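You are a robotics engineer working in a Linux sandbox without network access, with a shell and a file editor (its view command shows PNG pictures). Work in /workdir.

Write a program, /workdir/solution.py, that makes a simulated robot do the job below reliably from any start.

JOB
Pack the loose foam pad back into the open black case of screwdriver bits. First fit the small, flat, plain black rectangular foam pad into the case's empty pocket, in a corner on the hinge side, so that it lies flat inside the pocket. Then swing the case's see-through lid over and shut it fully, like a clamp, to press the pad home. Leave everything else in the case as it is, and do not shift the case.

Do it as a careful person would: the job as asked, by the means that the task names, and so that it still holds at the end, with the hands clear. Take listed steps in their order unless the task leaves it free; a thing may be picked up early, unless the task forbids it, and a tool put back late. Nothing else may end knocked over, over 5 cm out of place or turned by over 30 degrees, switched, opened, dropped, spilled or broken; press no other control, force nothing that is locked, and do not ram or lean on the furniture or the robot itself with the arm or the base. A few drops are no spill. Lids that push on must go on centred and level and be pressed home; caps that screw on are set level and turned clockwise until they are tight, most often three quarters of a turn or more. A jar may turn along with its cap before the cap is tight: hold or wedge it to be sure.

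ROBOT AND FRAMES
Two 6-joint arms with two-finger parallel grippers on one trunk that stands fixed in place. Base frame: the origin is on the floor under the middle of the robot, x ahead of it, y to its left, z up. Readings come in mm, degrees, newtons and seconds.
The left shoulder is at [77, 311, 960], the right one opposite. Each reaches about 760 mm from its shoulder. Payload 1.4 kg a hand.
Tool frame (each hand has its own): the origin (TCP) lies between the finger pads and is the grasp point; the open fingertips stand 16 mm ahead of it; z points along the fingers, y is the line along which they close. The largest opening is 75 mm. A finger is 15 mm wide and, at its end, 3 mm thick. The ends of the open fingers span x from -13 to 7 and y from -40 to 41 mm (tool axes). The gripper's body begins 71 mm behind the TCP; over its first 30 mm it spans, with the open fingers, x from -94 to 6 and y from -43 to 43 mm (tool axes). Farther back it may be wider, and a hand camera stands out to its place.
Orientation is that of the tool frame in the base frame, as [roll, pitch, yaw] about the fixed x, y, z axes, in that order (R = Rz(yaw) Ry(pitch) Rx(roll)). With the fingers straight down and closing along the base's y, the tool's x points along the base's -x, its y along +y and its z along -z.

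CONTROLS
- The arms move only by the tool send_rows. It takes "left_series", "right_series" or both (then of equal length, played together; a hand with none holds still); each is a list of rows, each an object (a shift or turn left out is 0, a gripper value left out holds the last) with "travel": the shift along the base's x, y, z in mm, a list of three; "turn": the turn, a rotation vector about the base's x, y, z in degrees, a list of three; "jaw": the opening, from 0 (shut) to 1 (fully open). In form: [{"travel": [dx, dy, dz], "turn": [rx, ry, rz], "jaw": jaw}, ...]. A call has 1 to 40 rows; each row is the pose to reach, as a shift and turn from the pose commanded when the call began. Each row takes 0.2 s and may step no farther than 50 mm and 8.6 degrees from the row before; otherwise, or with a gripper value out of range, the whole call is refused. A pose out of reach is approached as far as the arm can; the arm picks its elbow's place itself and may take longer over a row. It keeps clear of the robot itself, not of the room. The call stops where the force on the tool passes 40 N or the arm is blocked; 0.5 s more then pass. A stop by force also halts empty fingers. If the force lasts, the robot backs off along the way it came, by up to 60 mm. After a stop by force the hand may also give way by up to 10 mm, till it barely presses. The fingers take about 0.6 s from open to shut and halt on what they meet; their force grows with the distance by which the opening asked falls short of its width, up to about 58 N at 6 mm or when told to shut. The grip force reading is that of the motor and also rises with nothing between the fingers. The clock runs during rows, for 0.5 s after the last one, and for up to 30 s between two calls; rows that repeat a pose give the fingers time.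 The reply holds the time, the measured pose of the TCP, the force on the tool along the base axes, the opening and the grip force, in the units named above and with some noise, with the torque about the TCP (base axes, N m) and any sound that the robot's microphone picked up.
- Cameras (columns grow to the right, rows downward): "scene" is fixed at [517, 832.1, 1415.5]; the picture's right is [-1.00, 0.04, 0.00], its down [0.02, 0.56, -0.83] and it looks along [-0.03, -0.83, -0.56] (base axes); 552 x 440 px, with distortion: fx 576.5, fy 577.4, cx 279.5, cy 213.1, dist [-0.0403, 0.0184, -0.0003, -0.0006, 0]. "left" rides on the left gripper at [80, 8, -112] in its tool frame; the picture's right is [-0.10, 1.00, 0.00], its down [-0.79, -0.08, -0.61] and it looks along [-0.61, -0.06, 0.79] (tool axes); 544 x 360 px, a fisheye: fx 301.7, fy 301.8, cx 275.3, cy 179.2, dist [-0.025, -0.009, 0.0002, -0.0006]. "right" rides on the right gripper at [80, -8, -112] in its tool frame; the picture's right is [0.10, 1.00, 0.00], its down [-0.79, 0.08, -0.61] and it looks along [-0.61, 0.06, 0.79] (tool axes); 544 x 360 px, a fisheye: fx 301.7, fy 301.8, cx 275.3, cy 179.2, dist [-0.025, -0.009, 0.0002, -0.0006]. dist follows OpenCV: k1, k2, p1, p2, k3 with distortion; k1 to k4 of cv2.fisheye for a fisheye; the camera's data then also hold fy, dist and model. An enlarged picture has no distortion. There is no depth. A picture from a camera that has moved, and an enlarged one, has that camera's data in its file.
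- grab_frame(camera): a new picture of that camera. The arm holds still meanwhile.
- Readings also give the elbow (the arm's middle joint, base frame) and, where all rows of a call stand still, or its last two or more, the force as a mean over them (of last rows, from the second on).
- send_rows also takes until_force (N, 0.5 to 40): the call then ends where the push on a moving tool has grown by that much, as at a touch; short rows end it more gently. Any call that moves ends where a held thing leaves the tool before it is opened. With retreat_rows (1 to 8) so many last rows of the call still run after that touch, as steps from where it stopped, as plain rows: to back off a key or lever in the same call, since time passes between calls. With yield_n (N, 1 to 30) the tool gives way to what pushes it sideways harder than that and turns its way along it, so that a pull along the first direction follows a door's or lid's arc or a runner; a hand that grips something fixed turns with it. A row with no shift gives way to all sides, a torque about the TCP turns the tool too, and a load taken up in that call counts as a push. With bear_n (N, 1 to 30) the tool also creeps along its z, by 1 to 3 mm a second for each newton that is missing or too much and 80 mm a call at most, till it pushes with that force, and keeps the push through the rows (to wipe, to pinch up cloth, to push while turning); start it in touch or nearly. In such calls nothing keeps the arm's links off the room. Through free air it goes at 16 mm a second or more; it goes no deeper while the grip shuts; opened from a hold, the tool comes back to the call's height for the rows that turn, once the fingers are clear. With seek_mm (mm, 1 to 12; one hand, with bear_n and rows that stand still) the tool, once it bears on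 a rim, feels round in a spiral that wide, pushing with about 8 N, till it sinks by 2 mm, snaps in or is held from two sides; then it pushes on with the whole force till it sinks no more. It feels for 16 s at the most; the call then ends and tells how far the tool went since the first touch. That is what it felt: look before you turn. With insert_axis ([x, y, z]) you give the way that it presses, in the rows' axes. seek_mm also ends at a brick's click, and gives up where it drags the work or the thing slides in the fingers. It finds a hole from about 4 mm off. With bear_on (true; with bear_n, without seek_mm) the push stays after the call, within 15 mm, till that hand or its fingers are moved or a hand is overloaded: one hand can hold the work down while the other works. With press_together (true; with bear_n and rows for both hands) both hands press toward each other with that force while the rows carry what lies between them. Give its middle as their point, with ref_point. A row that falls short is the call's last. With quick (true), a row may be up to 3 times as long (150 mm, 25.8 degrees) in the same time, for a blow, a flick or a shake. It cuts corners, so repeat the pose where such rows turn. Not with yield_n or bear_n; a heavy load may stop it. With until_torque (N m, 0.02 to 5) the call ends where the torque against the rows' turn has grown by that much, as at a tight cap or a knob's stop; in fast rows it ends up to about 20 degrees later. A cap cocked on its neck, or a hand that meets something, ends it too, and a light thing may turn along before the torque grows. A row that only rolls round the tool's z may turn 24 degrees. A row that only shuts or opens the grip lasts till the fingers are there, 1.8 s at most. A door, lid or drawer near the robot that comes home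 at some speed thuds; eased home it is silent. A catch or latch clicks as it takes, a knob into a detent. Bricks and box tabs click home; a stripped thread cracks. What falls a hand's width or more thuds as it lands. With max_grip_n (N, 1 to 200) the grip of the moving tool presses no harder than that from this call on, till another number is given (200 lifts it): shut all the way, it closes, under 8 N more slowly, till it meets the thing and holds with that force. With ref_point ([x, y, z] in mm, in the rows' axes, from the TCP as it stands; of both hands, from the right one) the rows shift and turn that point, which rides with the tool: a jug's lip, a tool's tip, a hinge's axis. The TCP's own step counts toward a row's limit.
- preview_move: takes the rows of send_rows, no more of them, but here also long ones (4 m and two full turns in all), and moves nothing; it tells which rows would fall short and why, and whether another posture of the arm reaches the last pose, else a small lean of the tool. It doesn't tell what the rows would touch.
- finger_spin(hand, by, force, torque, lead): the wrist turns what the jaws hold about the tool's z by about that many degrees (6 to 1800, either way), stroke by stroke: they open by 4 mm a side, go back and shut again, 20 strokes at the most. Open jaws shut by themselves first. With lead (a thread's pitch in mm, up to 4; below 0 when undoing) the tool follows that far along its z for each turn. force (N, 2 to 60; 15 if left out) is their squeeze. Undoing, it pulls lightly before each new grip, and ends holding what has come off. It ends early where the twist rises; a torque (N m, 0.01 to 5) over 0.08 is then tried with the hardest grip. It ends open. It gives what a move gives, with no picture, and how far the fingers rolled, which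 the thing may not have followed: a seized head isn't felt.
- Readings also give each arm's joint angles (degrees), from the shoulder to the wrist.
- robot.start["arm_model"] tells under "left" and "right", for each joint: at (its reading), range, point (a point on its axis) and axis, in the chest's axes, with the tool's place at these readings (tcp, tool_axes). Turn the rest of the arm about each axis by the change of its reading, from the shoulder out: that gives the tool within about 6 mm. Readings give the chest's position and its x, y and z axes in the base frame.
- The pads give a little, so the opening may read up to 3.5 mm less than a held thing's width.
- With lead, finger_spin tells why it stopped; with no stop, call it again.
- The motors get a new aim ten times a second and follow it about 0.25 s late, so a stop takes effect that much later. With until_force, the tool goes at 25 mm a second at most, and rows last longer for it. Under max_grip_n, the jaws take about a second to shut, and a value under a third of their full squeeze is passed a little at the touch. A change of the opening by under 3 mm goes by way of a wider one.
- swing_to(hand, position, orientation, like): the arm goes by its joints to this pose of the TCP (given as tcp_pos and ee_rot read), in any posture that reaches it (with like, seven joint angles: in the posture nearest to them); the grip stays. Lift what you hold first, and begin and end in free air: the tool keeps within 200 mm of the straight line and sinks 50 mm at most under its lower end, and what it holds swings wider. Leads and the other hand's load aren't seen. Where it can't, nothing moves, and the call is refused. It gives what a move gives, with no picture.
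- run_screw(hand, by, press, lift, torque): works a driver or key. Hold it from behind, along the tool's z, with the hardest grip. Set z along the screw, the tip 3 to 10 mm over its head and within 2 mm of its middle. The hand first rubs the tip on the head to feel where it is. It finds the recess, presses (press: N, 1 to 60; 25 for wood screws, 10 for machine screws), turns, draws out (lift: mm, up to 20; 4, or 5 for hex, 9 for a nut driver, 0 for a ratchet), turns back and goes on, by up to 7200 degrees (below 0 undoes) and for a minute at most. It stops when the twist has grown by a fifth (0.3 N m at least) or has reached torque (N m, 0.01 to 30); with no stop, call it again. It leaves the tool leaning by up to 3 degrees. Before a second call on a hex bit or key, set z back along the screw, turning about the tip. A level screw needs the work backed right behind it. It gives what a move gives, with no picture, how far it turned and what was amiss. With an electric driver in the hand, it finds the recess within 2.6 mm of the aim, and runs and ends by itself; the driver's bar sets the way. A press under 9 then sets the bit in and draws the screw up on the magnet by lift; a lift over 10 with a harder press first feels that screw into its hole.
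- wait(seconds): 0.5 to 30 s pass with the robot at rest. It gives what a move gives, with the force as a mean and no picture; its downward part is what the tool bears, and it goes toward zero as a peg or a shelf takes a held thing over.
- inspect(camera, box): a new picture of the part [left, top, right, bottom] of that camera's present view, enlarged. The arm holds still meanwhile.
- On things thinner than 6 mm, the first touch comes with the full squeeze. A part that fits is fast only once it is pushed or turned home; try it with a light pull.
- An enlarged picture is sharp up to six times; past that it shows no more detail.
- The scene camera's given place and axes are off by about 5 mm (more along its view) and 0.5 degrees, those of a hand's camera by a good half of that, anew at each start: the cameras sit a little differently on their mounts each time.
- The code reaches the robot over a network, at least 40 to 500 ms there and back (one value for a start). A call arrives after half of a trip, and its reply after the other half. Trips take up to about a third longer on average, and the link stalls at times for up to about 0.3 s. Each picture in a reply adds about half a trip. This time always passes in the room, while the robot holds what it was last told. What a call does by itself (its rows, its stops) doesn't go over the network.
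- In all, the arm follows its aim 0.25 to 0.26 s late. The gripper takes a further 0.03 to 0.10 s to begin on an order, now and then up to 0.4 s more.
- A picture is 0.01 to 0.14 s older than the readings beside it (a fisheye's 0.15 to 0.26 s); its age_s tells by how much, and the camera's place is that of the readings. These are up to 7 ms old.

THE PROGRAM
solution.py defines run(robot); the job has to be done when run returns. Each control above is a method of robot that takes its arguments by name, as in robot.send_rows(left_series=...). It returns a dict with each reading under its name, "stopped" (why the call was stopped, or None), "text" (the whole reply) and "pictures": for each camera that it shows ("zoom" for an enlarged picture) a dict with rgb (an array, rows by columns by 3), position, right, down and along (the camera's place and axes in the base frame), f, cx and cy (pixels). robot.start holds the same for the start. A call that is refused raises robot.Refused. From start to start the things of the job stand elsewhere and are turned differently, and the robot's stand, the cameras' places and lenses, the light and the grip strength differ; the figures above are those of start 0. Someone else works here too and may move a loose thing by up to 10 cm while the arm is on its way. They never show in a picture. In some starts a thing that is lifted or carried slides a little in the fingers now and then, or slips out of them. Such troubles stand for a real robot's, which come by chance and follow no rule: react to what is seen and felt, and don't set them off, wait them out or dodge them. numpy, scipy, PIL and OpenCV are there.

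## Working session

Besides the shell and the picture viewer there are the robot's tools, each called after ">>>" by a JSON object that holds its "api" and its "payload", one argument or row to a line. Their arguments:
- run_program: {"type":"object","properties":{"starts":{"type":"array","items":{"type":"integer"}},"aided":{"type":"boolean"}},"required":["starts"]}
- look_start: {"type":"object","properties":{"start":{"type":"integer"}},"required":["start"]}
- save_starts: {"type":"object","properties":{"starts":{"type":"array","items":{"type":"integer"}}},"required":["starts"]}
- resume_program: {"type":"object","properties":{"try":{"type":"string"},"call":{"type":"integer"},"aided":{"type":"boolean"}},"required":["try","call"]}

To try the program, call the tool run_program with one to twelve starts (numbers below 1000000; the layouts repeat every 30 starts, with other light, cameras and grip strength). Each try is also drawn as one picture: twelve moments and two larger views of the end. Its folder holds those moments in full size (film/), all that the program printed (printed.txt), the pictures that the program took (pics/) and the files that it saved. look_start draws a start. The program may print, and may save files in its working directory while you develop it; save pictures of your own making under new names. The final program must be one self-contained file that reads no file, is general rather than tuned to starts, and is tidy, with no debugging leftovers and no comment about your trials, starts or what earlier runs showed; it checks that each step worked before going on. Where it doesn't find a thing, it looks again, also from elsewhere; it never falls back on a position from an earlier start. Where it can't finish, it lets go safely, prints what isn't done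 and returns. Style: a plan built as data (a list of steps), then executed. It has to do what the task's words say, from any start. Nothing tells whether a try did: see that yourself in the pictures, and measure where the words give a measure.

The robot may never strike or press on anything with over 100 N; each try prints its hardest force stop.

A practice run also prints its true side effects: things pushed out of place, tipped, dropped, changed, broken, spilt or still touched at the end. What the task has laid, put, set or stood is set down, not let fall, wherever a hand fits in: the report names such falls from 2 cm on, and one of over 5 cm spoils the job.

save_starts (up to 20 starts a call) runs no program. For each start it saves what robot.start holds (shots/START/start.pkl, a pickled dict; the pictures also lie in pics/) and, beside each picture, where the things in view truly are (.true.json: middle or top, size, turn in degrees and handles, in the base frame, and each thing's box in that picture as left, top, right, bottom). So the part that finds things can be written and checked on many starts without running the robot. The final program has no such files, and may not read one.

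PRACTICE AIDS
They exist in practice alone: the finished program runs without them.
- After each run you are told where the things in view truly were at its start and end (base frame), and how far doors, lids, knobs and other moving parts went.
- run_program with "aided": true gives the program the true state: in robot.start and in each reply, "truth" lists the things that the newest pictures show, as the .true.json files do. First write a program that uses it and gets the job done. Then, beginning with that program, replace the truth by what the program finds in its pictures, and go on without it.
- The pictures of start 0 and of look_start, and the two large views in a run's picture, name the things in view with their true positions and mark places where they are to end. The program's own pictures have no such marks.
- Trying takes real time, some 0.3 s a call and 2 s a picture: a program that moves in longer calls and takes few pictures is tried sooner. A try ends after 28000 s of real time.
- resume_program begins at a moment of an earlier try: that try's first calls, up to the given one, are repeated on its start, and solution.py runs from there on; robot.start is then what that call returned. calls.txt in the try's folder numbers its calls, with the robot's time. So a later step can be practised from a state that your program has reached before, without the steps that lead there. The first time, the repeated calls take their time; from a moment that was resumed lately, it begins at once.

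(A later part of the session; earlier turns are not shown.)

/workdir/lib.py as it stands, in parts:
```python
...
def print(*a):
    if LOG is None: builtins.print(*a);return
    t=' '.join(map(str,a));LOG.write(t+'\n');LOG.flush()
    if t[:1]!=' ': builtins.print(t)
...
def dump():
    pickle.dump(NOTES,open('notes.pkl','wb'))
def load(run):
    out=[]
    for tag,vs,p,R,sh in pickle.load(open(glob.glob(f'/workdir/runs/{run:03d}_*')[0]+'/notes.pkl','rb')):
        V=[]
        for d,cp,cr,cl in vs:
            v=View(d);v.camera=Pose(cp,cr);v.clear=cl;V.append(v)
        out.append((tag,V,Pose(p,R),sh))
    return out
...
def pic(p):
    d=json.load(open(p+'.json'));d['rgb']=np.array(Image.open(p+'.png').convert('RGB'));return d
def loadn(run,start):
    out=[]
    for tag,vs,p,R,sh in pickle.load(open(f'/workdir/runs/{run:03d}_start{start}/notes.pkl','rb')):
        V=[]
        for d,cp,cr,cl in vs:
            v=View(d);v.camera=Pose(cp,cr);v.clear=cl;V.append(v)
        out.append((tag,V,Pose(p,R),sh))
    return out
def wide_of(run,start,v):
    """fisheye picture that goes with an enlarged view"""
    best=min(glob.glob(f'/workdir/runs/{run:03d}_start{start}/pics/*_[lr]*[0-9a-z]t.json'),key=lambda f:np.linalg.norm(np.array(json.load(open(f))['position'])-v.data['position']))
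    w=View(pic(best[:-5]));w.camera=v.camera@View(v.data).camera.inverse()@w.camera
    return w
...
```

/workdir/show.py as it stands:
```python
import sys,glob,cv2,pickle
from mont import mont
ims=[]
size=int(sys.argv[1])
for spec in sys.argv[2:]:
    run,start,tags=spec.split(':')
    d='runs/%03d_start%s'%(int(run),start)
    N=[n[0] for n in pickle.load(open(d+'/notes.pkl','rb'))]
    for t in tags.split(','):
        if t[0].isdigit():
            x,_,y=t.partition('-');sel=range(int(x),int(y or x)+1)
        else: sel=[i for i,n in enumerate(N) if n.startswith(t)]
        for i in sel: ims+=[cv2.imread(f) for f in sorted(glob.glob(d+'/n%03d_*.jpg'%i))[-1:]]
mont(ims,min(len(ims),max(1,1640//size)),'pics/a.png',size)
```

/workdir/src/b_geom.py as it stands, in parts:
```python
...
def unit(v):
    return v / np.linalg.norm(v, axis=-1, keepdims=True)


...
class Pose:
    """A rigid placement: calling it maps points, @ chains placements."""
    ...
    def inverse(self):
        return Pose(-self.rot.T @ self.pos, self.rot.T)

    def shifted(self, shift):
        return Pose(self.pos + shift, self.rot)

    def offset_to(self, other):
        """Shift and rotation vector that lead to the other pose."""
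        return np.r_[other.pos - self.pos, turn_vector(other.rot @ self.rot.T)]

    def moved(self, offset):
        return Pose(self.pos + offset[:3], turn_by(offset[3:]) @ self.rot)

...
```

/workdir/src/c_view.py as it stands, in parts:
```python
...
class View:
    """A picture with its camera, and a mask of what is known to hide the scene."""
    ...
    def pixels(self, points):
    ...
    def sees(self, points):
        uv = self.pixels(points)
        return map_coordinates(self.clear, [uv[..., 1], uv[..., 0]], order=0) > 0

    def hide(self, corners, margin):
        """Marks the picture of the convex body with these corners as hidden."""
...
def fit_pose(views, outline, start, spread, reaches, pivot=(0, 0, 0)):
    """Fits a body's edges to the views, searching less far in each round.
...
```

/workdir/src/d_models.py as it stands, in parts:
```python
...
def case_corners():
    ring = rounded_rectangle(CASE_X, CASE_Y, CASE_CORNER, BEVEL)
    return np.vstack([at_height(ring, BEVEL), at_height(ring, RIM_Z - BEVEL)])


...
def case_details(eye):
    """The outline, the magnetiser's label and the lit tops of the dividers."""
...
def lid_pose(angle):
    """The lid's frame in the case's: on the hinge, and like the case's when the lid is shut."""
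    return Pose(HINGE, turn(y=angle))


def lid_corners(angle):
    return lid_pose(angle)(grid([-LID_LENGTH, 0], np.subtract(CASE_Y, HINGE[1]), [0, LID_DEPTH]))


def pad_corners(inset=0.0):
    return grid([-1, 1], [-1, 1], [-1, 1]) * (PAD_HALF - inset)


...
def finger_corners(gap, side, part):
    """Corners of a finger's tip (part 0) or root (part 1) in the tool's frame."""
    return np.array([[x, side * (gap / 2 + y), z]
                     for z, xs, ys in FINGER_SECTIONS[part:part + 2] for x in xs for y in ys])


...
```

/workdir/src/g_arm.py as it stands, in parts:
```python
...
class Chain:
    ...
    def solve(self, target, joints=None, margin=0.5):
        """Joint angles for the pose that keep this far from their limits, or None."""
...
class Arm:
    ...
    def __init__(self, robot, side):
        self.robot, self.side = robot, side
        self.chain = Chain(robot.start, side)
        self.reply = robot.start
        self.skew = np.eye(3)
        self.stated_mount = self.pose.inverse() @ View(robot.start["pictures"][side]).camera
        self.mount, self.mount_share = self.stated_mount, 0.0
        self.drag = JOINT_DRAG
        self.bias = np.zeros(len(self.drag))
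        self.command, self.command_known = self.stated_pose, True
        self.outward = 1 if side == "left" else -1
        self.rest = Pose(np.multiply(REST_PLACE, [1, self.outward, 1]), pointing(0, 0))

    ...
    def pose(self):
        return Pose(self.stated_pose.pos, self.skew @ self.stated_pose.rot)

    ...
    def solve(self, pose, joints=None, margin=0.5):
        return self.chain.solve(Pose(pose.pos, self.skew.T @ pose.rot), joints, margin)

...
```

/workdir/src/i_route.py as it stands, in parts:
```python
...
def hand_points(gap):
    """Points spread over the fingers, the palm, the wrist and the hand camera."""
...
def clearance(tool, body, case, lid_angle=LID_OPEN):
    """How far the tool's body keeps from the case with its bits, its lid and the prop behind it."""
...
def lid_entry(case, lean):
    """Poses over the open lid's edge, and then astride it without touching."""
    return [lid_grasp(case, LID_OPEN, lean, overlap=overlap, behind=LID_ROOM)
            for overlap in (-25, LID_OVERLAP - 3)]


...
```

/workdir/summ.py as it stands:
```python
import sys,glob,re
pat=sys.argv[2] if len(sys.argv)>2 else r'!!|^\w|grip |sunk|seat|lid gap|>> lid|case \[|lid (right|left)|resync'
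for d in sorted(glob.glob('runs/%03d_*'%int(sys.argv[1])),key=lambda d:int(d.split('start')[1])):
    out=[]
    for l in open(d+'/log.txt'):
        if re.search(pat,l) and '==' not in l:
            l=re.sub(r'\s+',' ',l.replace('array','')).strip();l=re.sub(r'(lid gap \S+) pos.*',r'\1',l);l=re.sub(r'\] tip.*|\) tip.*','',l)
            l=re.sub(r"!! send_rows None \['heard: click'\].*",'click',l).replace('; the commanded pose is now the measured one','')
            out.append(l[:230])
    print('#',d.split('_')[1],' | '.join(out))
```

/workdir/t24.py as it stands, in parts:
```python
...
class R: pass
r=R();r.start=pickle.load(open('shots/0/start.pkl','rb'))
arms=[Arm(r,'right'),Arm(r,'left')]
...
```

```bash
cd /workdir && python summ.py 23 | cut -c1-900; grep -v 'settle\|track\|slide\|>> rel' runs/023_start22/log.txt | head -24 | cut -c1-200; sed -n '/swing the lid/,$p' runs/023_start16/log.txt | head -16 | cut -c1-250; grep -A12 '  press' runs/023_start7/log.txt | cut -c1-200 | head -24
```

```text
# start7 grip left 23 True | grip along 0.2 height 5.3 cant 1.0 gap 30.2 force 13.3 | grip along 0.9 height 5.2 cant 1.6 gap 30.2 force 13.7 | case [492.33 -51.64 725.35] skew [1.8 1.5 3.23] | overhang 5.2 sunk 0.9 | overhang 5.2 sunk 0.9 | overhang 5.2 sunk 3.6 | seat tips at [-2.44 0.08 14.73] | lid right 8 | case [490.15 -39.23 717.89] skew [0.33 0.67 1.82] | >> lid behind (124.0, [519.0, -100.0, 742.0] | >> lid swept (14.9, [519.0, -100.0, 742.0] | click | lid gap 0.6 | left_tcp_pos: [301.0, 400.8, 981.8] | left_ee_rot: [-177.5, 1.8, 178.5] | left_contact_force: [-1.1, -1.1, -0.1] | left_mean force: [-1.59, -0.74, -0.56] | left_moment: [0.02, -0.06, 0.03] | left_finger_gap: 0.4 | left_finger_force: 0.1 | left_joint angles: [-20.9, 5.8, 0.0, 97.8, 75.7, 87.0, -22.5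] | left_elbow: [101.2, 319.2, 1221.7] | right_tcp_pos: [437.1, -92.0, 774.8] | right_ee_rot: [-179.6, 25.4, 177.2] | righ
# start15 grip left 26 True | grip along 0.2 height 4.7 cant 0.8 gap 30.2 force 7.6 | grip along 0.5 height 4.7 cant 0.8 gap 30.2 force 7.8 | case [546.43 16.91 714.4 ] skew [-1.42 -3.39 2.22] | overhang 4.7 sunk 4.2 | seat tips at [-0.82 -0.55 13.47] | lid right 24 | case [540.8 9.68 716.41] skew [-0.29 -0.43 2.15] | >> lid behind (123.9, [569.0, -50.0, 742.0] | >> lid swept (17.5, [569.0, -50.0, 742.0] | click | lid gap 1.1 | left_tcp_pos: [300.5, 400.8, 990.1] | left_ee_rot: [178.1, -3.1, 178.4] | left_contact_force: [0.6, -0.3, -0.2] | left_mean force: [0.56, -0.04, -0.26] | left_moment: [-0.04, -0.01, 0.01] | left_finger_gap: 0.0 | left_finger_force: 45.7 | left_joint angles: [-17.8, 8.4, 0.0, 93.8, 80.0, 92.8, -19.3] | left_elbow: [119.0, 319.7, 1220.6] | right_tcp_pos: [489.1, -45.2, 772.8] | right_ee_rot: [-180.0, 24.7, 178.4] | right_contact_force: [-5.7, -3.6, 7.4] | right_mean
# start16 grip left 26 False | grip right 35 True | grip along 1.1 height 4.3 cant 0.9 gap 30.0 force 12.9 | grip along 1.2 height 6.8 cant 3.3 gap 30.3 force 9.1 | case [593.05 -94.99 712.88] skew [-0.99 -2.05 2.26] | overhang 6.8 sunk 3.6 | seat tips at [-0.38 -0.96 14.11] | lid right 30 | case [603.8 -71.62 729.09] skew [ 5.23 -5.88 0.67] | >> lid behind (123.8, [619.0, -151.0, 742.0] | >> lid swept (124.2, [619.0, -150.0, 742.0] | shut the lid fully: the hand camera does not show the case's front | swing the lid over: neither hand can reach the lid | swing the lid over: neither hand can reach the lid | swing the lid over: neither hand can reach the lid | swing the lid over: neither hand can reach the lid | swing the lid over: neither hand can reach the lid | swing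 the lid over: neither hand can reach the lid | swing the lid over: neither hand can reach the lid | swing the lid over: n
# start17 grip left 29 True | grip along 0.0 height 5.1 cant 0.8 gap 30.2 force 14.2 | grip along 1.0 height 5.2 cant 1.1 gap 30.2 force 14.5 | case [487.91 -51.84 723.51] skew [1.79 1.22 5.25] | overhang 5.2 sunk 1.7 | overhang 5.2 sunk 2.8 | seat tips at [-2.39 1.66 13.71] | lid right 8 | case [490.6 -41.14 713.31] skew [ 2.21 -1.11 0.83] | >> lid behind (123.7, [520.0, -100.0, 742.0] | >> lid swept (15.8, [520.0, -100.0, 742.0] | click | lid gap 0.7 | left_tcp_pos: [298.9, 400.7, 983.4] | left_ee_rot: [-177.9, 0.4, 175.5] | left_contact_force: [-1.9, -0.2, -0.8] | left_mean force: [-1.81, -0.78, -0.75] | left_moment: [0.0, -0.01, -0.01] | left_finger_gap: 0.1 | left_finger_force: 31.6 | left_joint angles: [-20.1, 6.2, 0.0, 97.2, 77.0, 87.9, -24.7] | left_elbow: [105.9, 317.9, 1221.8] | right_tcp_pos: [441.2, -97.9, 771.5] | right_ee_rot: [-177.5, 24.1, -179.7] | right_contact_force: [
# start18 grip left 32 True | grip along -1.2 height 6.1 cant 0.3 gap 30.2 force 12.5 | grip along -0.3 height 6.3 cant 0.7 gap 30.2 force 12.8 | case [543.9 4.45 721.05] skew [0.83 1.42 1.27] | overhang 6.3 sunk 2.3 | seat tips at [-1.16 -1.71 13.37] | lid right 24 | case [538.47 13.72 726.05] skew [-2.62 3.17 1.86] | >> lid behind (123.8, [570.0, -50.0, 742.0] | >> lid swept (17.4, [569.0, -50.0, 742.0] | click | lid gap 1.2 | left_tcp_pos: [299.5, 401.9, 985.6] | left_ee_rot: [-179.2, 0.9, 179.3] | left_contact_force: [-1.7, -1.1, 0.1] | left_mean force: [-1.46, -0.88, -0.74] | left_moment: [-0.01, -0.06, 0.04] | left_finger_gap: 0.5 | left_finger_force: 0.0 | left_joint angles: [-20.2, 5.8, 0.0, 97.1, 76.6, 89.0, -21.0] | left_elbow: [101.7, 317.1, 1224.4] | right_tcp_pos: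 [483.8, -40.5, 778.0] | right_ee_rot: [177.5, 27.5, 177.4] | right_contact_force: [-4.9, -3.2, 8.4] | right_mean
# start20 grip left 20 False | grip along -1.3 height 5.1 cant 0.8 gap 30.3 force 12.8 | bring the pad to the case: the pad needs another grip to reach the pocket | grip right 20 True | grip along 0.6 height 5.0 cant 1.1 gap 30.6 force 7.0 | grip along 0.6 height 4.9 cant 0.7 gap 30.6 force 6.9 | case [542.49 -88.37 721.48] skew [-0.09 0.68 -0.87] | overhang 6.4 sunk 2.3 | seat tips at [-0.66 -0.44 13.48] | lid right 16 | case [542.39 -91.15 719.31] skew [-0.69 1.4 -1.05] | >> lid behind (123.8, [569.0, -150.0, 742.0] | >> lid swept (15.3, [570.0, -150.0, 742.0] | click | lid gap 1.9 | left_tcp_pos: [299.6, 403.2, 980.4] | left_ee_rot: [179.8, 0.4, 180.0] | left_contact_force: [-1.1, 0.2, -0.2] | left_mean force: [-0.67, -0.52, -0.26] | left_moment: [0.04, -0.01, 0.03] | left_finger_gap: 48.2 | left_finger_force: 0.0 | left_joint angles: [-20.0, 6.0, 0.0, 98.1, 75.4, 90.0, -20.0] | left_
# start21 grip right 29 True | grip along 0.8 height 4.0 cant 0.0 gap 30.7 force 7.2 | grip along 2.1 height 4.1 cant 0.0 gap 30.7 force 6.4 | case [589.96 -79.88 723.75] skew [ 1.75 2.03 -1.7 ] | overhang 4.1 sunk 1.7 | overhang 4.1 sunk 1.9 | seat tips at [-2.87 -1.41 13.86] | lid right 27 | case [595.34 -86.99 721.43] skew [ 2. 2.56 -1.82] | >> lid behind (123.7, [620.0, -150.0, 742.0] | >> lid swept (16.2, [619.0, -150.0, 742.0] | click | lid gap 1.9 | left_tcp_pos: [298.8, 402.5, 983.5] | left_ee_rot: [179.8, -0.6, -179.7] | left_contact_force: [-1.9, -0.6, -0.6] | left_mean force: [-1.48, -0.66, -0.68] | left_moment: [0.02, -0.01, 0.0] | left_finger_gap: 74.9 | left_finger_force: 0.2 | left_joint angles: [-19.8, 6.7, 0.0, 96.8, 77.0, 90.3, -19.4] | left_elbow: [107.1, 319.0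, 1222.7] | right_tcp_pos: [534.2, -143.5, 774.8] | right_ee_rot: [-178.0, 26.9, -177.1] | right_contact_force
# start22 grip left 26 False | grip along -0.6 height 4.2 cant 0.8 gap 30.0 force 14.0 | bring the pad to the case: the pad needs another grip to reach the pocket | find the pad: no camera shows the pad | find the pad: no camera shows the pad | find the pad: no camera shows the pad | find the pad: no camera shows the pad | find the pad: no camera shows the pad | find the pad: no camera shows the pad | find the pad: no camera shows the pad | find the pad: no camera shows the pad | find the pad: no camera shows the pad | find the pad: no camera shows the pad | Not done: find the pad; reach for the pad; grip the pad; bring the pad to the case; lower the pad into the pocket; let go of the pad; see that the pad lies flat; swing the lid over; shut the lid fully
    == find the case
  spot case pos [535.84 -98.22 717.05] rot [-0.07  0.03] hd -0.2 share 0.47
  spot case pos [669.56 235.5  725.75] rot [0.13 0.04] hd 1.9 share 0.28
  spot case pos [ 648.95 -116.13  717.88] rot [ 0.32 -0.19] hd -0.5 share 0.24
    travel right 0.0 0.0 8
    travel left 0.0 0.0 12
  spot case pos [ 684.32 -254.55  722.87] rot [-0.07  0.02] hd 1.9 share 0.43
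  spot case pos [535.23 -98.21 716.47] rot [0.13 0.04] hd -0.4 share 0.48
  spot case pos [668.92 231.56 724.69] rot [0.14 0.06] hd 1.9 share 0.27
    travel right 0.0 0.0 8
  spot case pos [539.68 -99.01 725.82] rot [1.48 3.16] hd -0.8 share 0.48
    travel right 0.0 0.0 6
  spot case pos [665.61  77.54 724.79] rot [ 0.1  -2.85] hd -0.8 share 0.73
    == find the pad
  spot pad pos [422.02  45.43 726.07] rot [-0.61 -1.38] hd 136.0 share 0.96
    == reach for the pad
    grip left 26 False
    travel right 0.0 0.0 12
    travel left 0.0 0.0 13
  fingers pos [391.16  69.72 797.25] rot [175.31   0.06] hd 136.1 share 0.93
  spot pad pos [423.33  31.56 733.63] rot [1.07 4.96] hd 136.5 share 1.00
    == grip the pad
  fingers pos [417.16  40.95 764.62] rot [-175.54    0.01] hd 136.3 share 0.94
    grip along -0.6 height 4.2 cant 0.8 gap 30.0 force 14.0
    == swing the lid over
    lid right 30
    travel right 0.0 0.0 17
  fingers pos [ 595.74 -241.48  874.51] rot [-146.16    6.91] hd -80.0 share 0.82
  spot case pos [589.06 -89.14 710.94] rot [-6.5   3.32] hd 0.3 share 0.70
    case [603.8  -71.62 729.09] skew [ 5.23 -5.88  0.67]
  behind pos [603.8  -71.62 729.09] rot [0. 0.] hd -1.5 share 0.00
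  >> lid behind (123.8, [619.0, -151.0, 742.0]) tip [ 81.49 -74.05  64.83] [1.1 0.5 0.6] None
  swept pos [603.8  -71.62 729.09] rot [0. 0.] hd -1.5 share 0.00
  >> lid swept (124.2, [619.0, -150.0, 742.0]) tip [-40.87 -72.44  57.47] [ 0.5 -0.6  1.8] None
    == shut the lid fully
    travel right 0.0 0.0 18
  front pos [595.06 -75.01 728.83] rot [ 0.53 -0.01] hd -4.9 share 0.27
shut the lid fully: the hand camera does not show the case's front
    == swing the lid over
swing the lid over: neither hand can reach the lid
    press t: 121.9
left_tcp_pos: [301.0, 400.8, 981.8]
left_ee_rot: [-177.5, 1.8, 178.5]
left_contact_force: [-1.1, -1.1, -0.1]
left_mean force: [-1.59, -0.74, -0.56]
left_moment: [0.02, -0.06, 0.03]
left_finger_gap: 0.4
left_finger_force: 0.1
left_joint angles: [-20.9, 5.8, 0.0, 97.8, 75.7, 87.0, -22.5]
left_elbow: [101.2, 319.2, 1221.7]
right_tcp_pos: [437.1, -92.0, 774.8]
right_ee_rot: [-179.6, 25.4, 177.2]
right_contact_force: [-3.8, -2.8, 8.7]
--
  pressed pos [494.34 -32.85 722.64] rot [0. 0.] hd -0.2 share 0.00
  >> lid pressed (-0.0, [519.0, -100.0, 742.0]) tip [-58.12 -60.53 101.8 ] [ 1.5  0.6 -2.7] None
    resync [ 3.69  2.14  8.06  0.6  -0.72  0.04]
  front pos [495.11 -32.6  721.42] rot [-0.25  0.38] hd -0.2 share 0.98
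  lid gap 0.3 pos [495.11 -32.6  721.42] rot [-0.25  0.38] hd -0.2 share 0.98
    == take the hands away
    travel right 0.0 0.0 12
```

View /workdir/runs/023_start22/film.png

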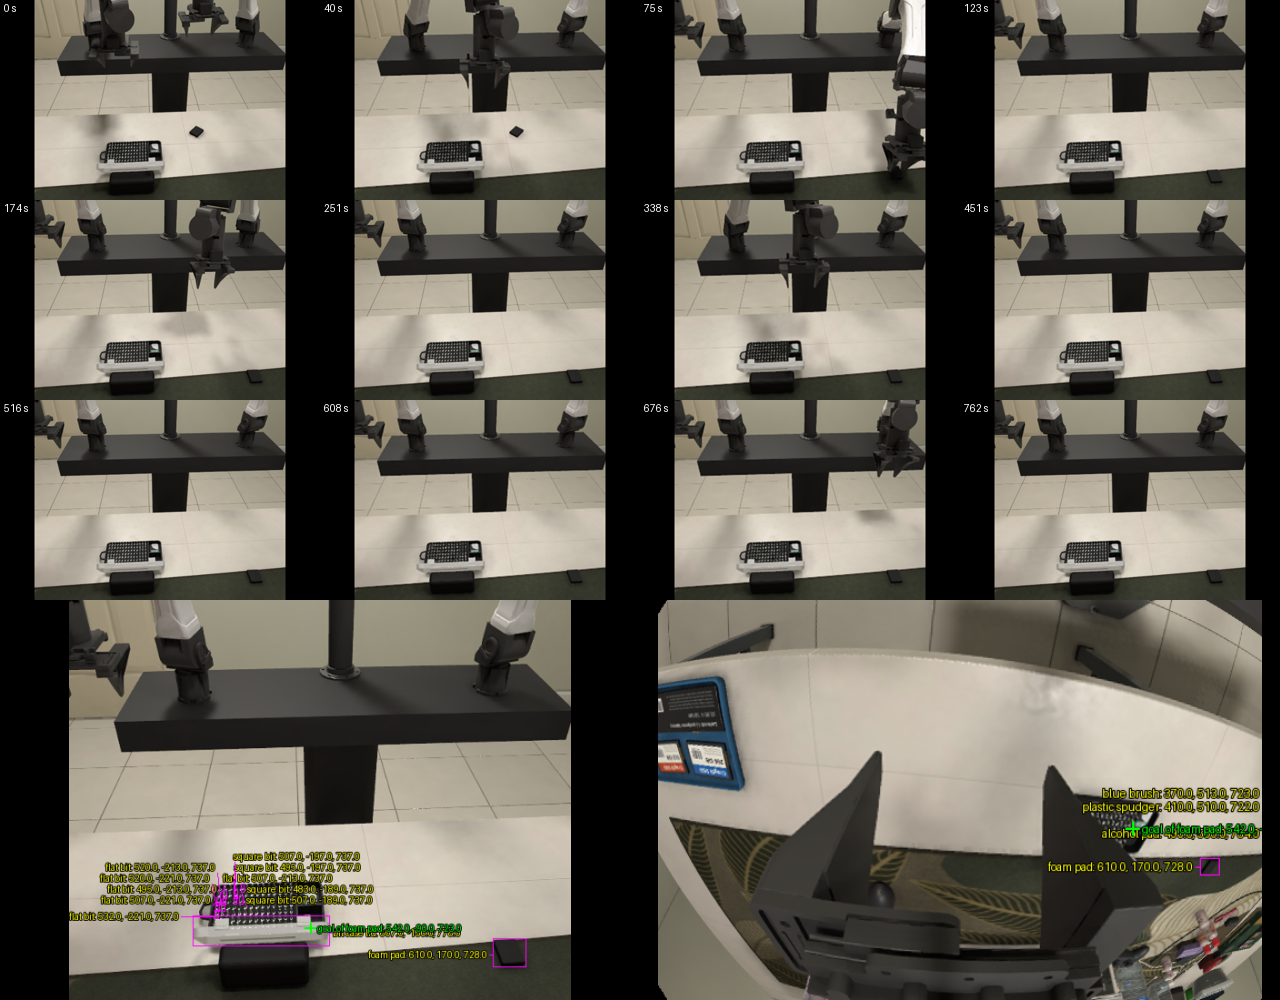

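```bash
cd /workdir && python - <<'E'
import pickle
for s in (22,16):
    N=pickle.load(open(f'runs/023_start{s}/notes.pkl','rb'))
    print(s,[(i,n[0],round(n[-1],2)) for i,n in enumerate(N) if 'spot' in n[0]][:22])
E
python show.py 410 23:22:0,6,7 "23:16:spot case" 23:21:"spot case" | tail -1
```

```text
22 [(0, 'spot case', 0.47), (1, 'spot case', 0.28), (2, 'spot case', 0.24), (3, 'spot case', 0.43), (4, 'spot case', 0.48), (5, 'spot case', 0.27), (6, 'spot case', 0.48), (7, 'spot case', 0.73), (8, 'spot pad', 0.96), (10, 'spot pad', 1.0), (15, 'spot case', 0.44), (16, 'spot case', 0.47), (17, 'spot case', 0.24), (18, 'spot case', 0.44), (19, 'spot case', 0.47), (20, 'spot case', 0.22), (21, 'spot case', 0.5), (22, 'spot case', 0.71), (23, 'spot pad', 0.62), (24, 'spot pad', 0.54), (25, 'spot pad', 0.51), (26, 'spot pad', 0.52)]
16 [(0, 'spot case', 0.79), (1, 'spot pad', 1.0), (3, 'spot pad', 0.91), (5, 'spot pad', 0.94), (12, 'spot case', 0.71), (21, 'spot case', 0.7)]
```

View /workdir/pics/a.png

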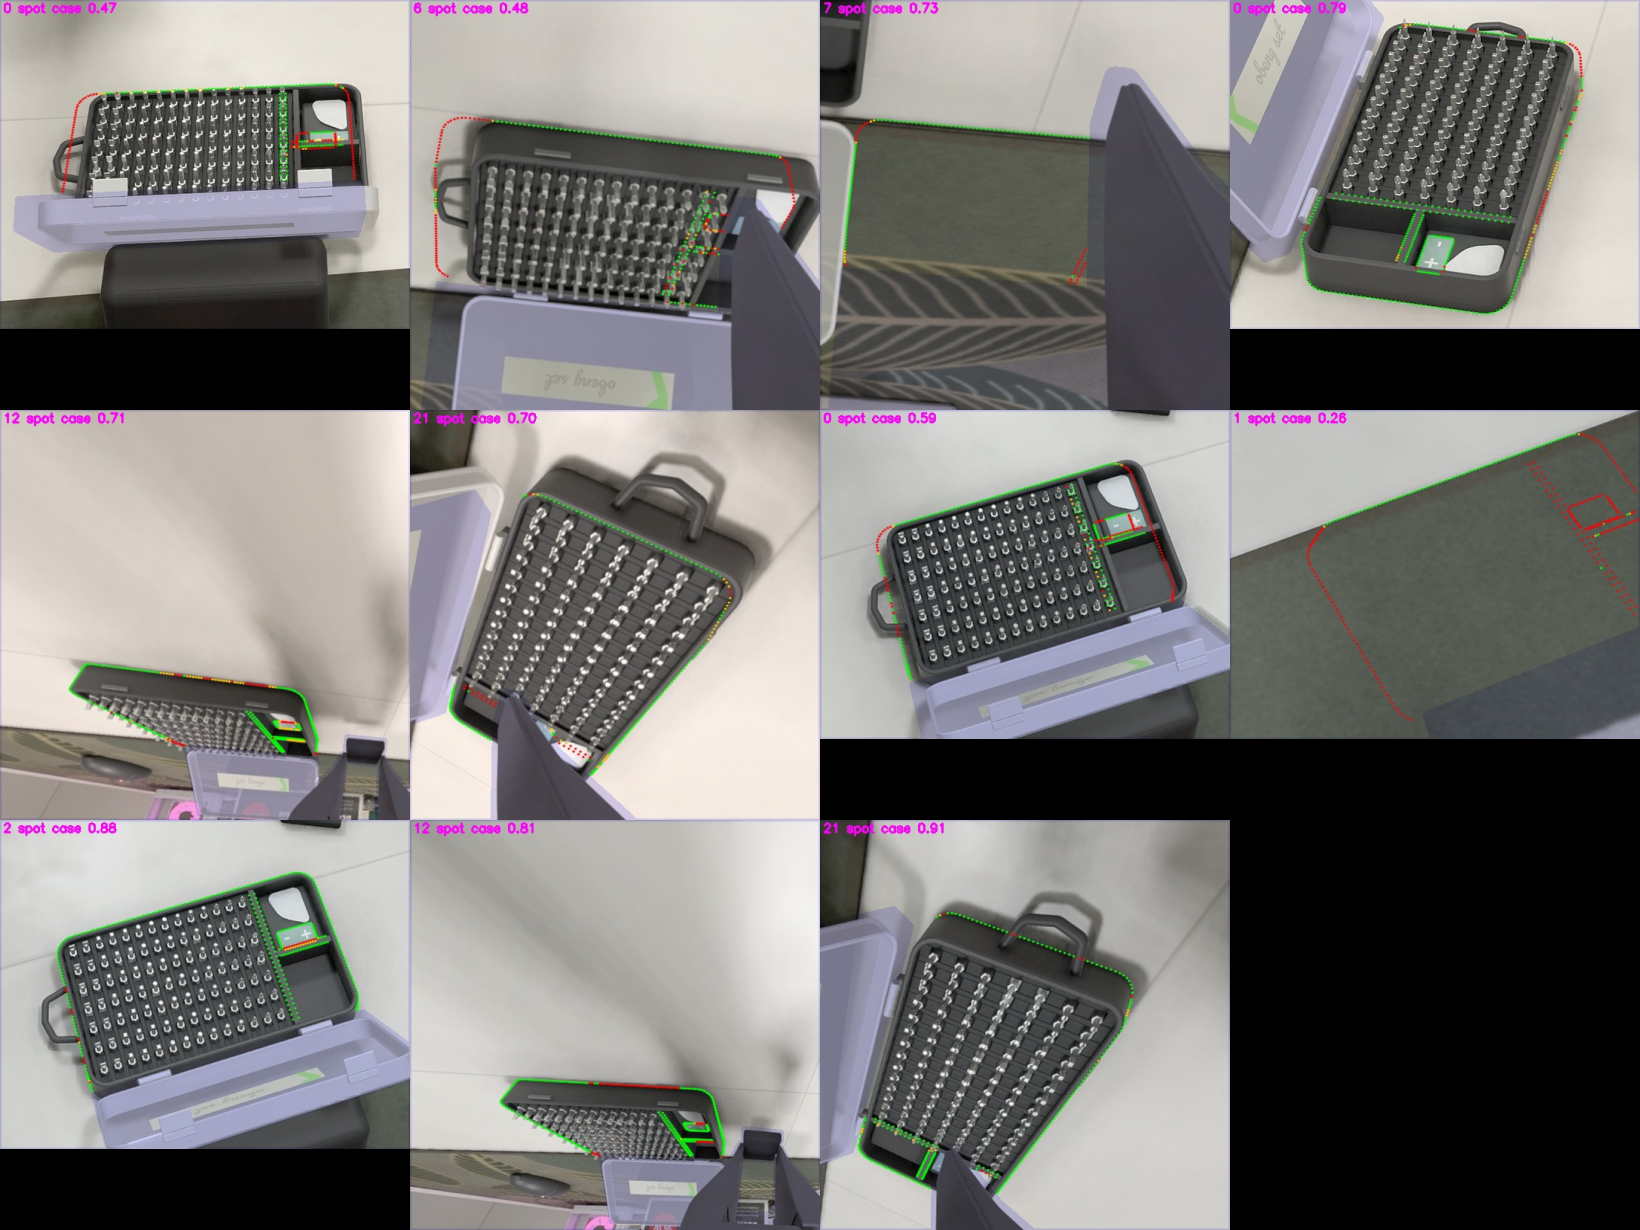

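```bash
cd /workdir && cat > mkset.py <<'E'
from lib import *
out=[]
rng=np.random.default_rng(0)
class R: pass
for run in (21,22,23):
  for d in sorted(glob.glob(f'runs/{run:03d}_*')):
    s=int(d.split('start')[1]);N=loadn(run,s);seen=set()
    r=R();r.start=pickle.load(open(f'shots/{s%30}/start.pkl','rb'))
    for i,(tag,V,p,sh) in enumerate(N):
        if tag!='spot case': continue
        z=V[0];cam=z.camera
        prev=N[i-1][0]
        kind='scene' if z.data['position'][2]>1100 else 'lid' if prev=='fingers' else 'carry' if prev=='track pad' else None
        if kind is None or kind in seen or (s==22 and kind=='scene' and i>0): continue
        seen.add(kind)
        if kind=='scene':
            w=View(pic(d+'/pics/001_scene'))
        else:
            fs=glob.glob(d+'/pics/*_[lr]*[0-9a-z]t.json')
            best=min(fs,key=lambda f:np.linalg.norm(np.array(json.load(open(f))['position'])-z.data['position'])+ (1e-3 if 0 else 0))
            w=wide_of(run,s,z);side='left' if 'left' in best else 'right'
            tool=w.camera@Arm(r,side).stated_mount.inverse()
            for sd in (-1,1):
                for part in (0,1): w.hide(tool(finger_corners(75 if kind=='lid' else 30.2,sd,part)),2.5)
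            w.hide(tool(PALM),1.5)
            if kind=='carry': w.hide(N[i-1][2](pad_corners()),1.5)
        best=None
        for k in range(40):
            g=p.moved(rng.uniform(-1,1,6)*[12,14,14,4,4,2]*(k>0)*([1,1,.3,.1,.1,1] if kind=='scene' else 1))
            t=.7 if kind=='scene' else 4
            c,q=fit_pose([w,z],case_details,g,[12,12,10,t,t,5],[8,5,3,2,1.5,1],CASE_MIDDLE)
            if best is None or q>best[0]: best=(q,c)
        c,q=fit_pose([w,z],case_details,best[1],[12,12,10,t,t,5],[2,1.5,1],CASE_MIDDLE)
        print(run,s,kind,'%.2f -> %.2f'%(sh,q),p.offset_to(c),flush=True) if 0 else builtins.print(run,s,kind,'%.2f -> %.2f'%(sh,q),p.offset_to(c),flush=True)
        out.append((run,s,kind,[(v.data,v.camera.pos,v.camera.rot,v.clear) for v in (w,z)],c.pos,c.rot,q))
pickle.dump(out,open('caseset.pkl','wb'))
E
OMP_NUM_THREADS=1 timeout 570 python mkset.py > mkset.txt; awk '{print}' mkset.txt | awk '{ if ($6<0.8 || $6-$4>0.05) print }'; wc -l mkset.txt; ls -la caseset.pkl
```

```text
21 1 scene 0.84 -> 0.75 [-0.15  0.01 -0.27 -0.18 -0.03  0.06]
21 2 lid 0.92 -> 0.74 [ 0.05 -0.54  0.36 -0.21  0.19  0.15]
21 3 scene 0.83 -> 0.77 [-0.05 -0.03 -0.04 -0.12 -0.03  0.04]
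21 4 scene 0.84 -> 0.79 [-0.08  0.03 -0.04  0.06 -0.08 -0.05]
21 4 carry 0.77 -> 0.75 [ 0.1   0.1   0.58  0.09 -0.68  0.19]
21 4 lid 0.88 -> 0.79 [-0.18 -0.06  0.   -0.04  0.37  0.29]
21 5 lid 0.95 -> 0.77 [ 0.11 -0.41  0.29 -0.19  0.14  0.12]
22 12 lid 0.93 -> 0.69 [ 0.02 -0.16  0.1  -0.08  0.18  0.1 ]
22 13 lid 0.66 -> 0.83 [-0.44  0.26 -0.01 -4.61  1.37  1.03]
22 14 lid 0.94 -> 0.74 [ 0.09 -0.38  0.26 -0.17  0.13  0.1 ]
22 3 scene 0.83 -> 0.77 [-0.03 -0.04 -0.   -0.11 -0.05  0.03]
22 3 lid 0.95 -> 0.78 [ 0.09 -0.42  0.26 -0.16  0.15  0.1 ]
22 7 scene 0.87 -> 0.79 [-0.19 -0.04 -0.24 -0.11 -0.11  0.02]
22 7 carry 0.34 -> 0.86 [ -3.91 -18.64   1.14  -3.27   3.4   -2.3 ]
22 9 carry 0.79 -> 0.74 [-1.09  0.06 -0.57  0.28 -0.07  0.25]
23 16 scene 0.79 -> 0.79 [ 1.2  -1.96 -2.2  -0.22 -1.41  1.53]
23 16 carry 0.71 -> 0.78 [ 0.51 -0.1   0.05  0.07  0.17 -0.33]
23 16 lid 0.70 -> 0.78 [ 0.1  -3.51  1.63  8.   -1.25 -1.16]
23 17 lid 0.93 -> 0.73 [ 0.1  -0.41  0.32 -0.16  0.13  0.09]
23 20 scene 0.85 -> 0.79 [ 0.04 -0.65 -0.57 -0.05  0.   -0.01]
23 21 scene 0.59 -> 0.78 [-2.03  8.61 -4.48  0.04  0.5  -0.03]
23 22 scene 0.47 -> 0.70 [ 1.    7.42  1.1  -0.1  -0.21  0.05]
23 7 scene 0.87 -> 0.79 [-0.25 -0.04 -0.36 -0.17 -0.08  0.05]
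23 7 carry 0.76 -> 0.75 [ 0.08 -0.45 -0.77 -0.01  0.51 -0.05]
23 7 lid 0.93 -> 0.77 [ 0.09 -0.38  0.24 -0.15  0.17  0.09]
61 mkset.txt
-rw-r--r-- 1 agent agent 119692350 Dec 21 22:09 caseset.pkl
```

```bash
cd /workdir && cat > t26.py <<'E'
from lib import *
import copy,time
def loadset():
    out=[]
    for run,s,kind,vs,p,R,q in pickle.load(open('caseset.pkl','rb')):
        V=[]
        for d,cp,cr,cl in vs:
            v=View(d);v.camera=Pose(cp,cr);v.clear=cl;V.append(v)
        out.append((run,s,kind,V,Pose(p,R),q))
    return out
def opened(v,pose,mm):
    v=copy.copy(v);n=int(mm*v.focal/np.linalg.norm(pose(CASE_MIDDLE)-v.camera.pos))|1
    v.gray=cv2.morphologyEx(v.gray,cv2.MORPH_OPEN,np.ones((n,n)));return v
def err(c,p): return np.linalg.norm(c(case_corners())-p(case_corners()),axis=1).max()
if __name__=='__main__':
  S=loadset();rng=np.random.default_rng(1);res={}
  for run,s,kind,V,p,q in S[int(sys.argv[1])::2]:
    t=.7 if kind=='scene' else 4;sp=[12,12,10,t,t,5]
    for vi,v in enumerate(V):
      o=opened(v,p,7)
      for k in range(4):
        g=p.moved(rng.uniform(-1,1,6)*[10,10,10,t,t,3])
        def two(vv):
            c,_=fit_pose([vv],case_outline,g,sp,[14,10,7,5,3],CASE_MIDDLE)
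            return fit_pose([v],case_details,c,sp,[3,2,1.5,1],CASE_MIDDLE)
        for name,f in (('v0',lambda:fit_pose([v],case_details,g,sp,[10,8,5,4,3,2,1.5,1],CASE_MIDDLE)),('v1',lambda:two(v)),('v2',lambda:two(o))):
            c,sh=f();res.setdefault((kind,vi,name),[]).append(err(c,p)<(8 if kind=='scene' else 4))
  for k in sorted(res): print(k,'%.2f'%np.mean(res[k]),len(res[k]))
E
OMP_NUM_THREADS=1 python t26.py 0 > a0.txt & OMP_NUM_THREADS=1 python /workdir/t26.py 1 > /workdir/a1.txt; wait; cd /workdir; paste a0.txt a1.txt
```

```text
('carry', 0, 'v0') 0.81 36	('carry', 0, 'v0') 0.77 48
('carry', 0, 'v1') 0.92 36	('carry', 0, 'v1') 0.92 48
('carry', 0, 'v2') 0.94 36	('carry', 0, 'v2') 0.92 48
('carry', 1, 'v0') 0.56 36	('carry', 1, 'v0') 0.54 48
('carry', 1, 'v1') 0.75 36	('carry', 1, 'v1') 0.77 48
('carry', 1, 'v2') 0.75 36	('carry', 1, 'v2') 0.83 48
('lid', 0, 'v0') 0.42 40	('lid', 0, 'v0') 0.75 32
('lid', 0, 'v1') 0.45 40	('lid', 0, 'v1') 0.75 32
('lid', 0, 'v2') 0.42 40	('lid', 0, 'v2') 0.75 32
('lid', 1, 'v0') 0.42 40	('lid', 1, 'v0') 0.34 32
('lid', 1, 'v1') 0.20 40	('lid', 1, 'v1') 0.34 32
('lid', 1, 'v2') 0.25 40	('lid', 1, 'v2') 0.59 32
('scene', 0, 'v0') 0.75 48	('scene', 0, 'v0') 0.93 40
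('scene', 0, 'v1') 0.81 48	('scene', 0, 'v1') 1.00 40
('scene', 0, 'v2') 0.81 48	('scene', 0, 'v2') 1.00 40
('scene', 1, 'v0') 0.96 48	('scene', 1, 'v0') 0.97 40
('scene', 1, 'v1') 0.96 48	('scene', 1, 'v1') 0.97 40
('scene', 1, 'v2') 0.96 48	('scene', 1, 'v2') 1.00 40
```

```bash
cd /workdir && cat > t27.py <<'E'
from lib import *
class R: pass
r=R();r.start=pickle.load(open('shots/0/start.pkl','rb'));arm=Arm(r,'right')
base=View(r.start['pictures']['right'])
import copy
case=Pose([542,-40,720]);ims=[]
for off in [(-50,-55,45),(-50,-20,45),(-50,10,45),(-90,-20,45),(-50,10,80),(-90,10,30),(-80,20,60),(-50,35,45)]:
  row=[]
  for lean in (8,20,30):
    tool=lid_entry(case,lean)[0].shifted(off)
    v=copy.deepcopy(base);v.camera=tool@arm.stated_mount
    for sd in (-1,1):
        for part in (0,1): v.hide(tool(finger_corners(75,sd,part)),1.5)
    v.hide(tool(PALM),1.5);v.hide(case(lid_corners(124)),1)
    rows=case_details(case.inverse()(v.camera.pos));P=case(rows[:,:3]);seen=v.sees(P)
    rays=P-v.camera.pos;A=unit(np.cross(rows[:,3:6],rays));sig=np.hypot(rows[:,10],.3*np.linalg.norm(rays,axis=1)/600)*3
    g=case(lid_pose(124)([-97,-15,14]));J=np.hstack([A,np.radians(np.cross(P-g,A))])[seen]/sig[seen,None]
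    C=np.linalg.inv(J.T@J);lab=(rows[:,2]==LABEL_Z)
    row.append((lean,'%.2f'%seen.mean(),'label %.2f'%seen[lab].mean(),np.round(np.sqrt(np.diag(C)[:3]),2).tolist(),int(arm.solve(tool)[2]),int(clearance(tool,hand_points(75),case))))
    if lean==20:
        a=np.dstack([v.clear*150+60]*3).astype(np.uint8)
        for u in v.pixels(P): cv2.circle(a,tuple(int(x) for x in u),1,(0,0,255),-1)
        cv2.putText(a,str(off),(5,350),0,.8,(0,255,255),2);ims.append(cv2.resize(a,None,fx=.6,fy=.6))
  print(off,row)
cv2.imwrite('pics/a.png',np.vstack([np.hstack(ims[:4]),np.hstack(ims[4:])]))
E
OMP_NUM_THREADS=1 python t27.py
```

```text
(-50, -55, 45) [(8, '0.97', 'label 1.00', [0.46, 0.28, 0.73], 58, 57), (20, '0.87', 'label 0.63', [0.45, 0.26, 0.81], 85, 61), (30, '0.59', 'label 0.00', [0.47, 0.27, 0.93], 101, 63)]
(-50, -20, 45) [(8, '0.87', 'label 1.00', [0.54, 0.54, 0.79], 55, 57), (20, '0.91', 'label 1.00', [0.45, 0.44, 0.76], 82, 60), (30, '0.86', 'label 1.00', [0.35, 0.29, 0.61], 99, 63)]
(-50, 10, 45) [(8, '0.81', 'label 1.00', [0.61, 0.78, 0.86], 50, 57), (20, '0.83', 'label 1.00', [0.51, 0.58, 0.78], 79, 60), (30, '0.87', 'label 1.00', [0.41, 0.5, 0.69], 96, 63)]
(-90, -20, 45) [(8, '0.81', 'label 1.00', [0.44, 0.6, 0.9], 73, 81), (20, '0.85', 'label 1.00', [0.36, 0.43, 0.86], 95, 86), (30, '0.85', 'label 1.00', [0.35, 0.3, 0.85], 110, 90)]
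(-50, 10, 80) [(8, '0.78', 'label 1.00', [0.7, 0.83, 0.99], 39, 90), (20, '0.79', 'label 1.00', [0.57, 0.73, 0.97], 73, 93), (30, '0.85', 'label 1.00', [0.46, 0.57, 0.82], 91, 95)]
(-90, 10, 30) [(8, '0.77', 'label 1.00', [0.48, 0.63, 0.85], 73, 72), (20, '0.79', 'label 1.00', [0.37, 0.56, 0.85], 94, 77), (30, '0.81', 'label 1.00', [0.34, 0.51, 0.85], 109, 78)]
(-80, 20, 60) [(8, '0.74', 'label 1.00', [0.63, 0.72, 0.94], 61, 85), (20, '0.77', 'label 1.00', [0.48, 0.62, 0.94], 86, 89), (30, '0.79', 'label 1.00', [0.39, 0.56, 0.93], 102, 93)]
(-50, 35, 45) [(8, '0.77', 'label 1.00', [0.69, 0.82, 0.88], 45, 57), (20, '0.78', 'label 1.00', [0.57, 0.72, 0.84], 76, 60), (30, '0.81', 'label 1.00', [0.48, 0.61, 0.8], 93, 63)]
```

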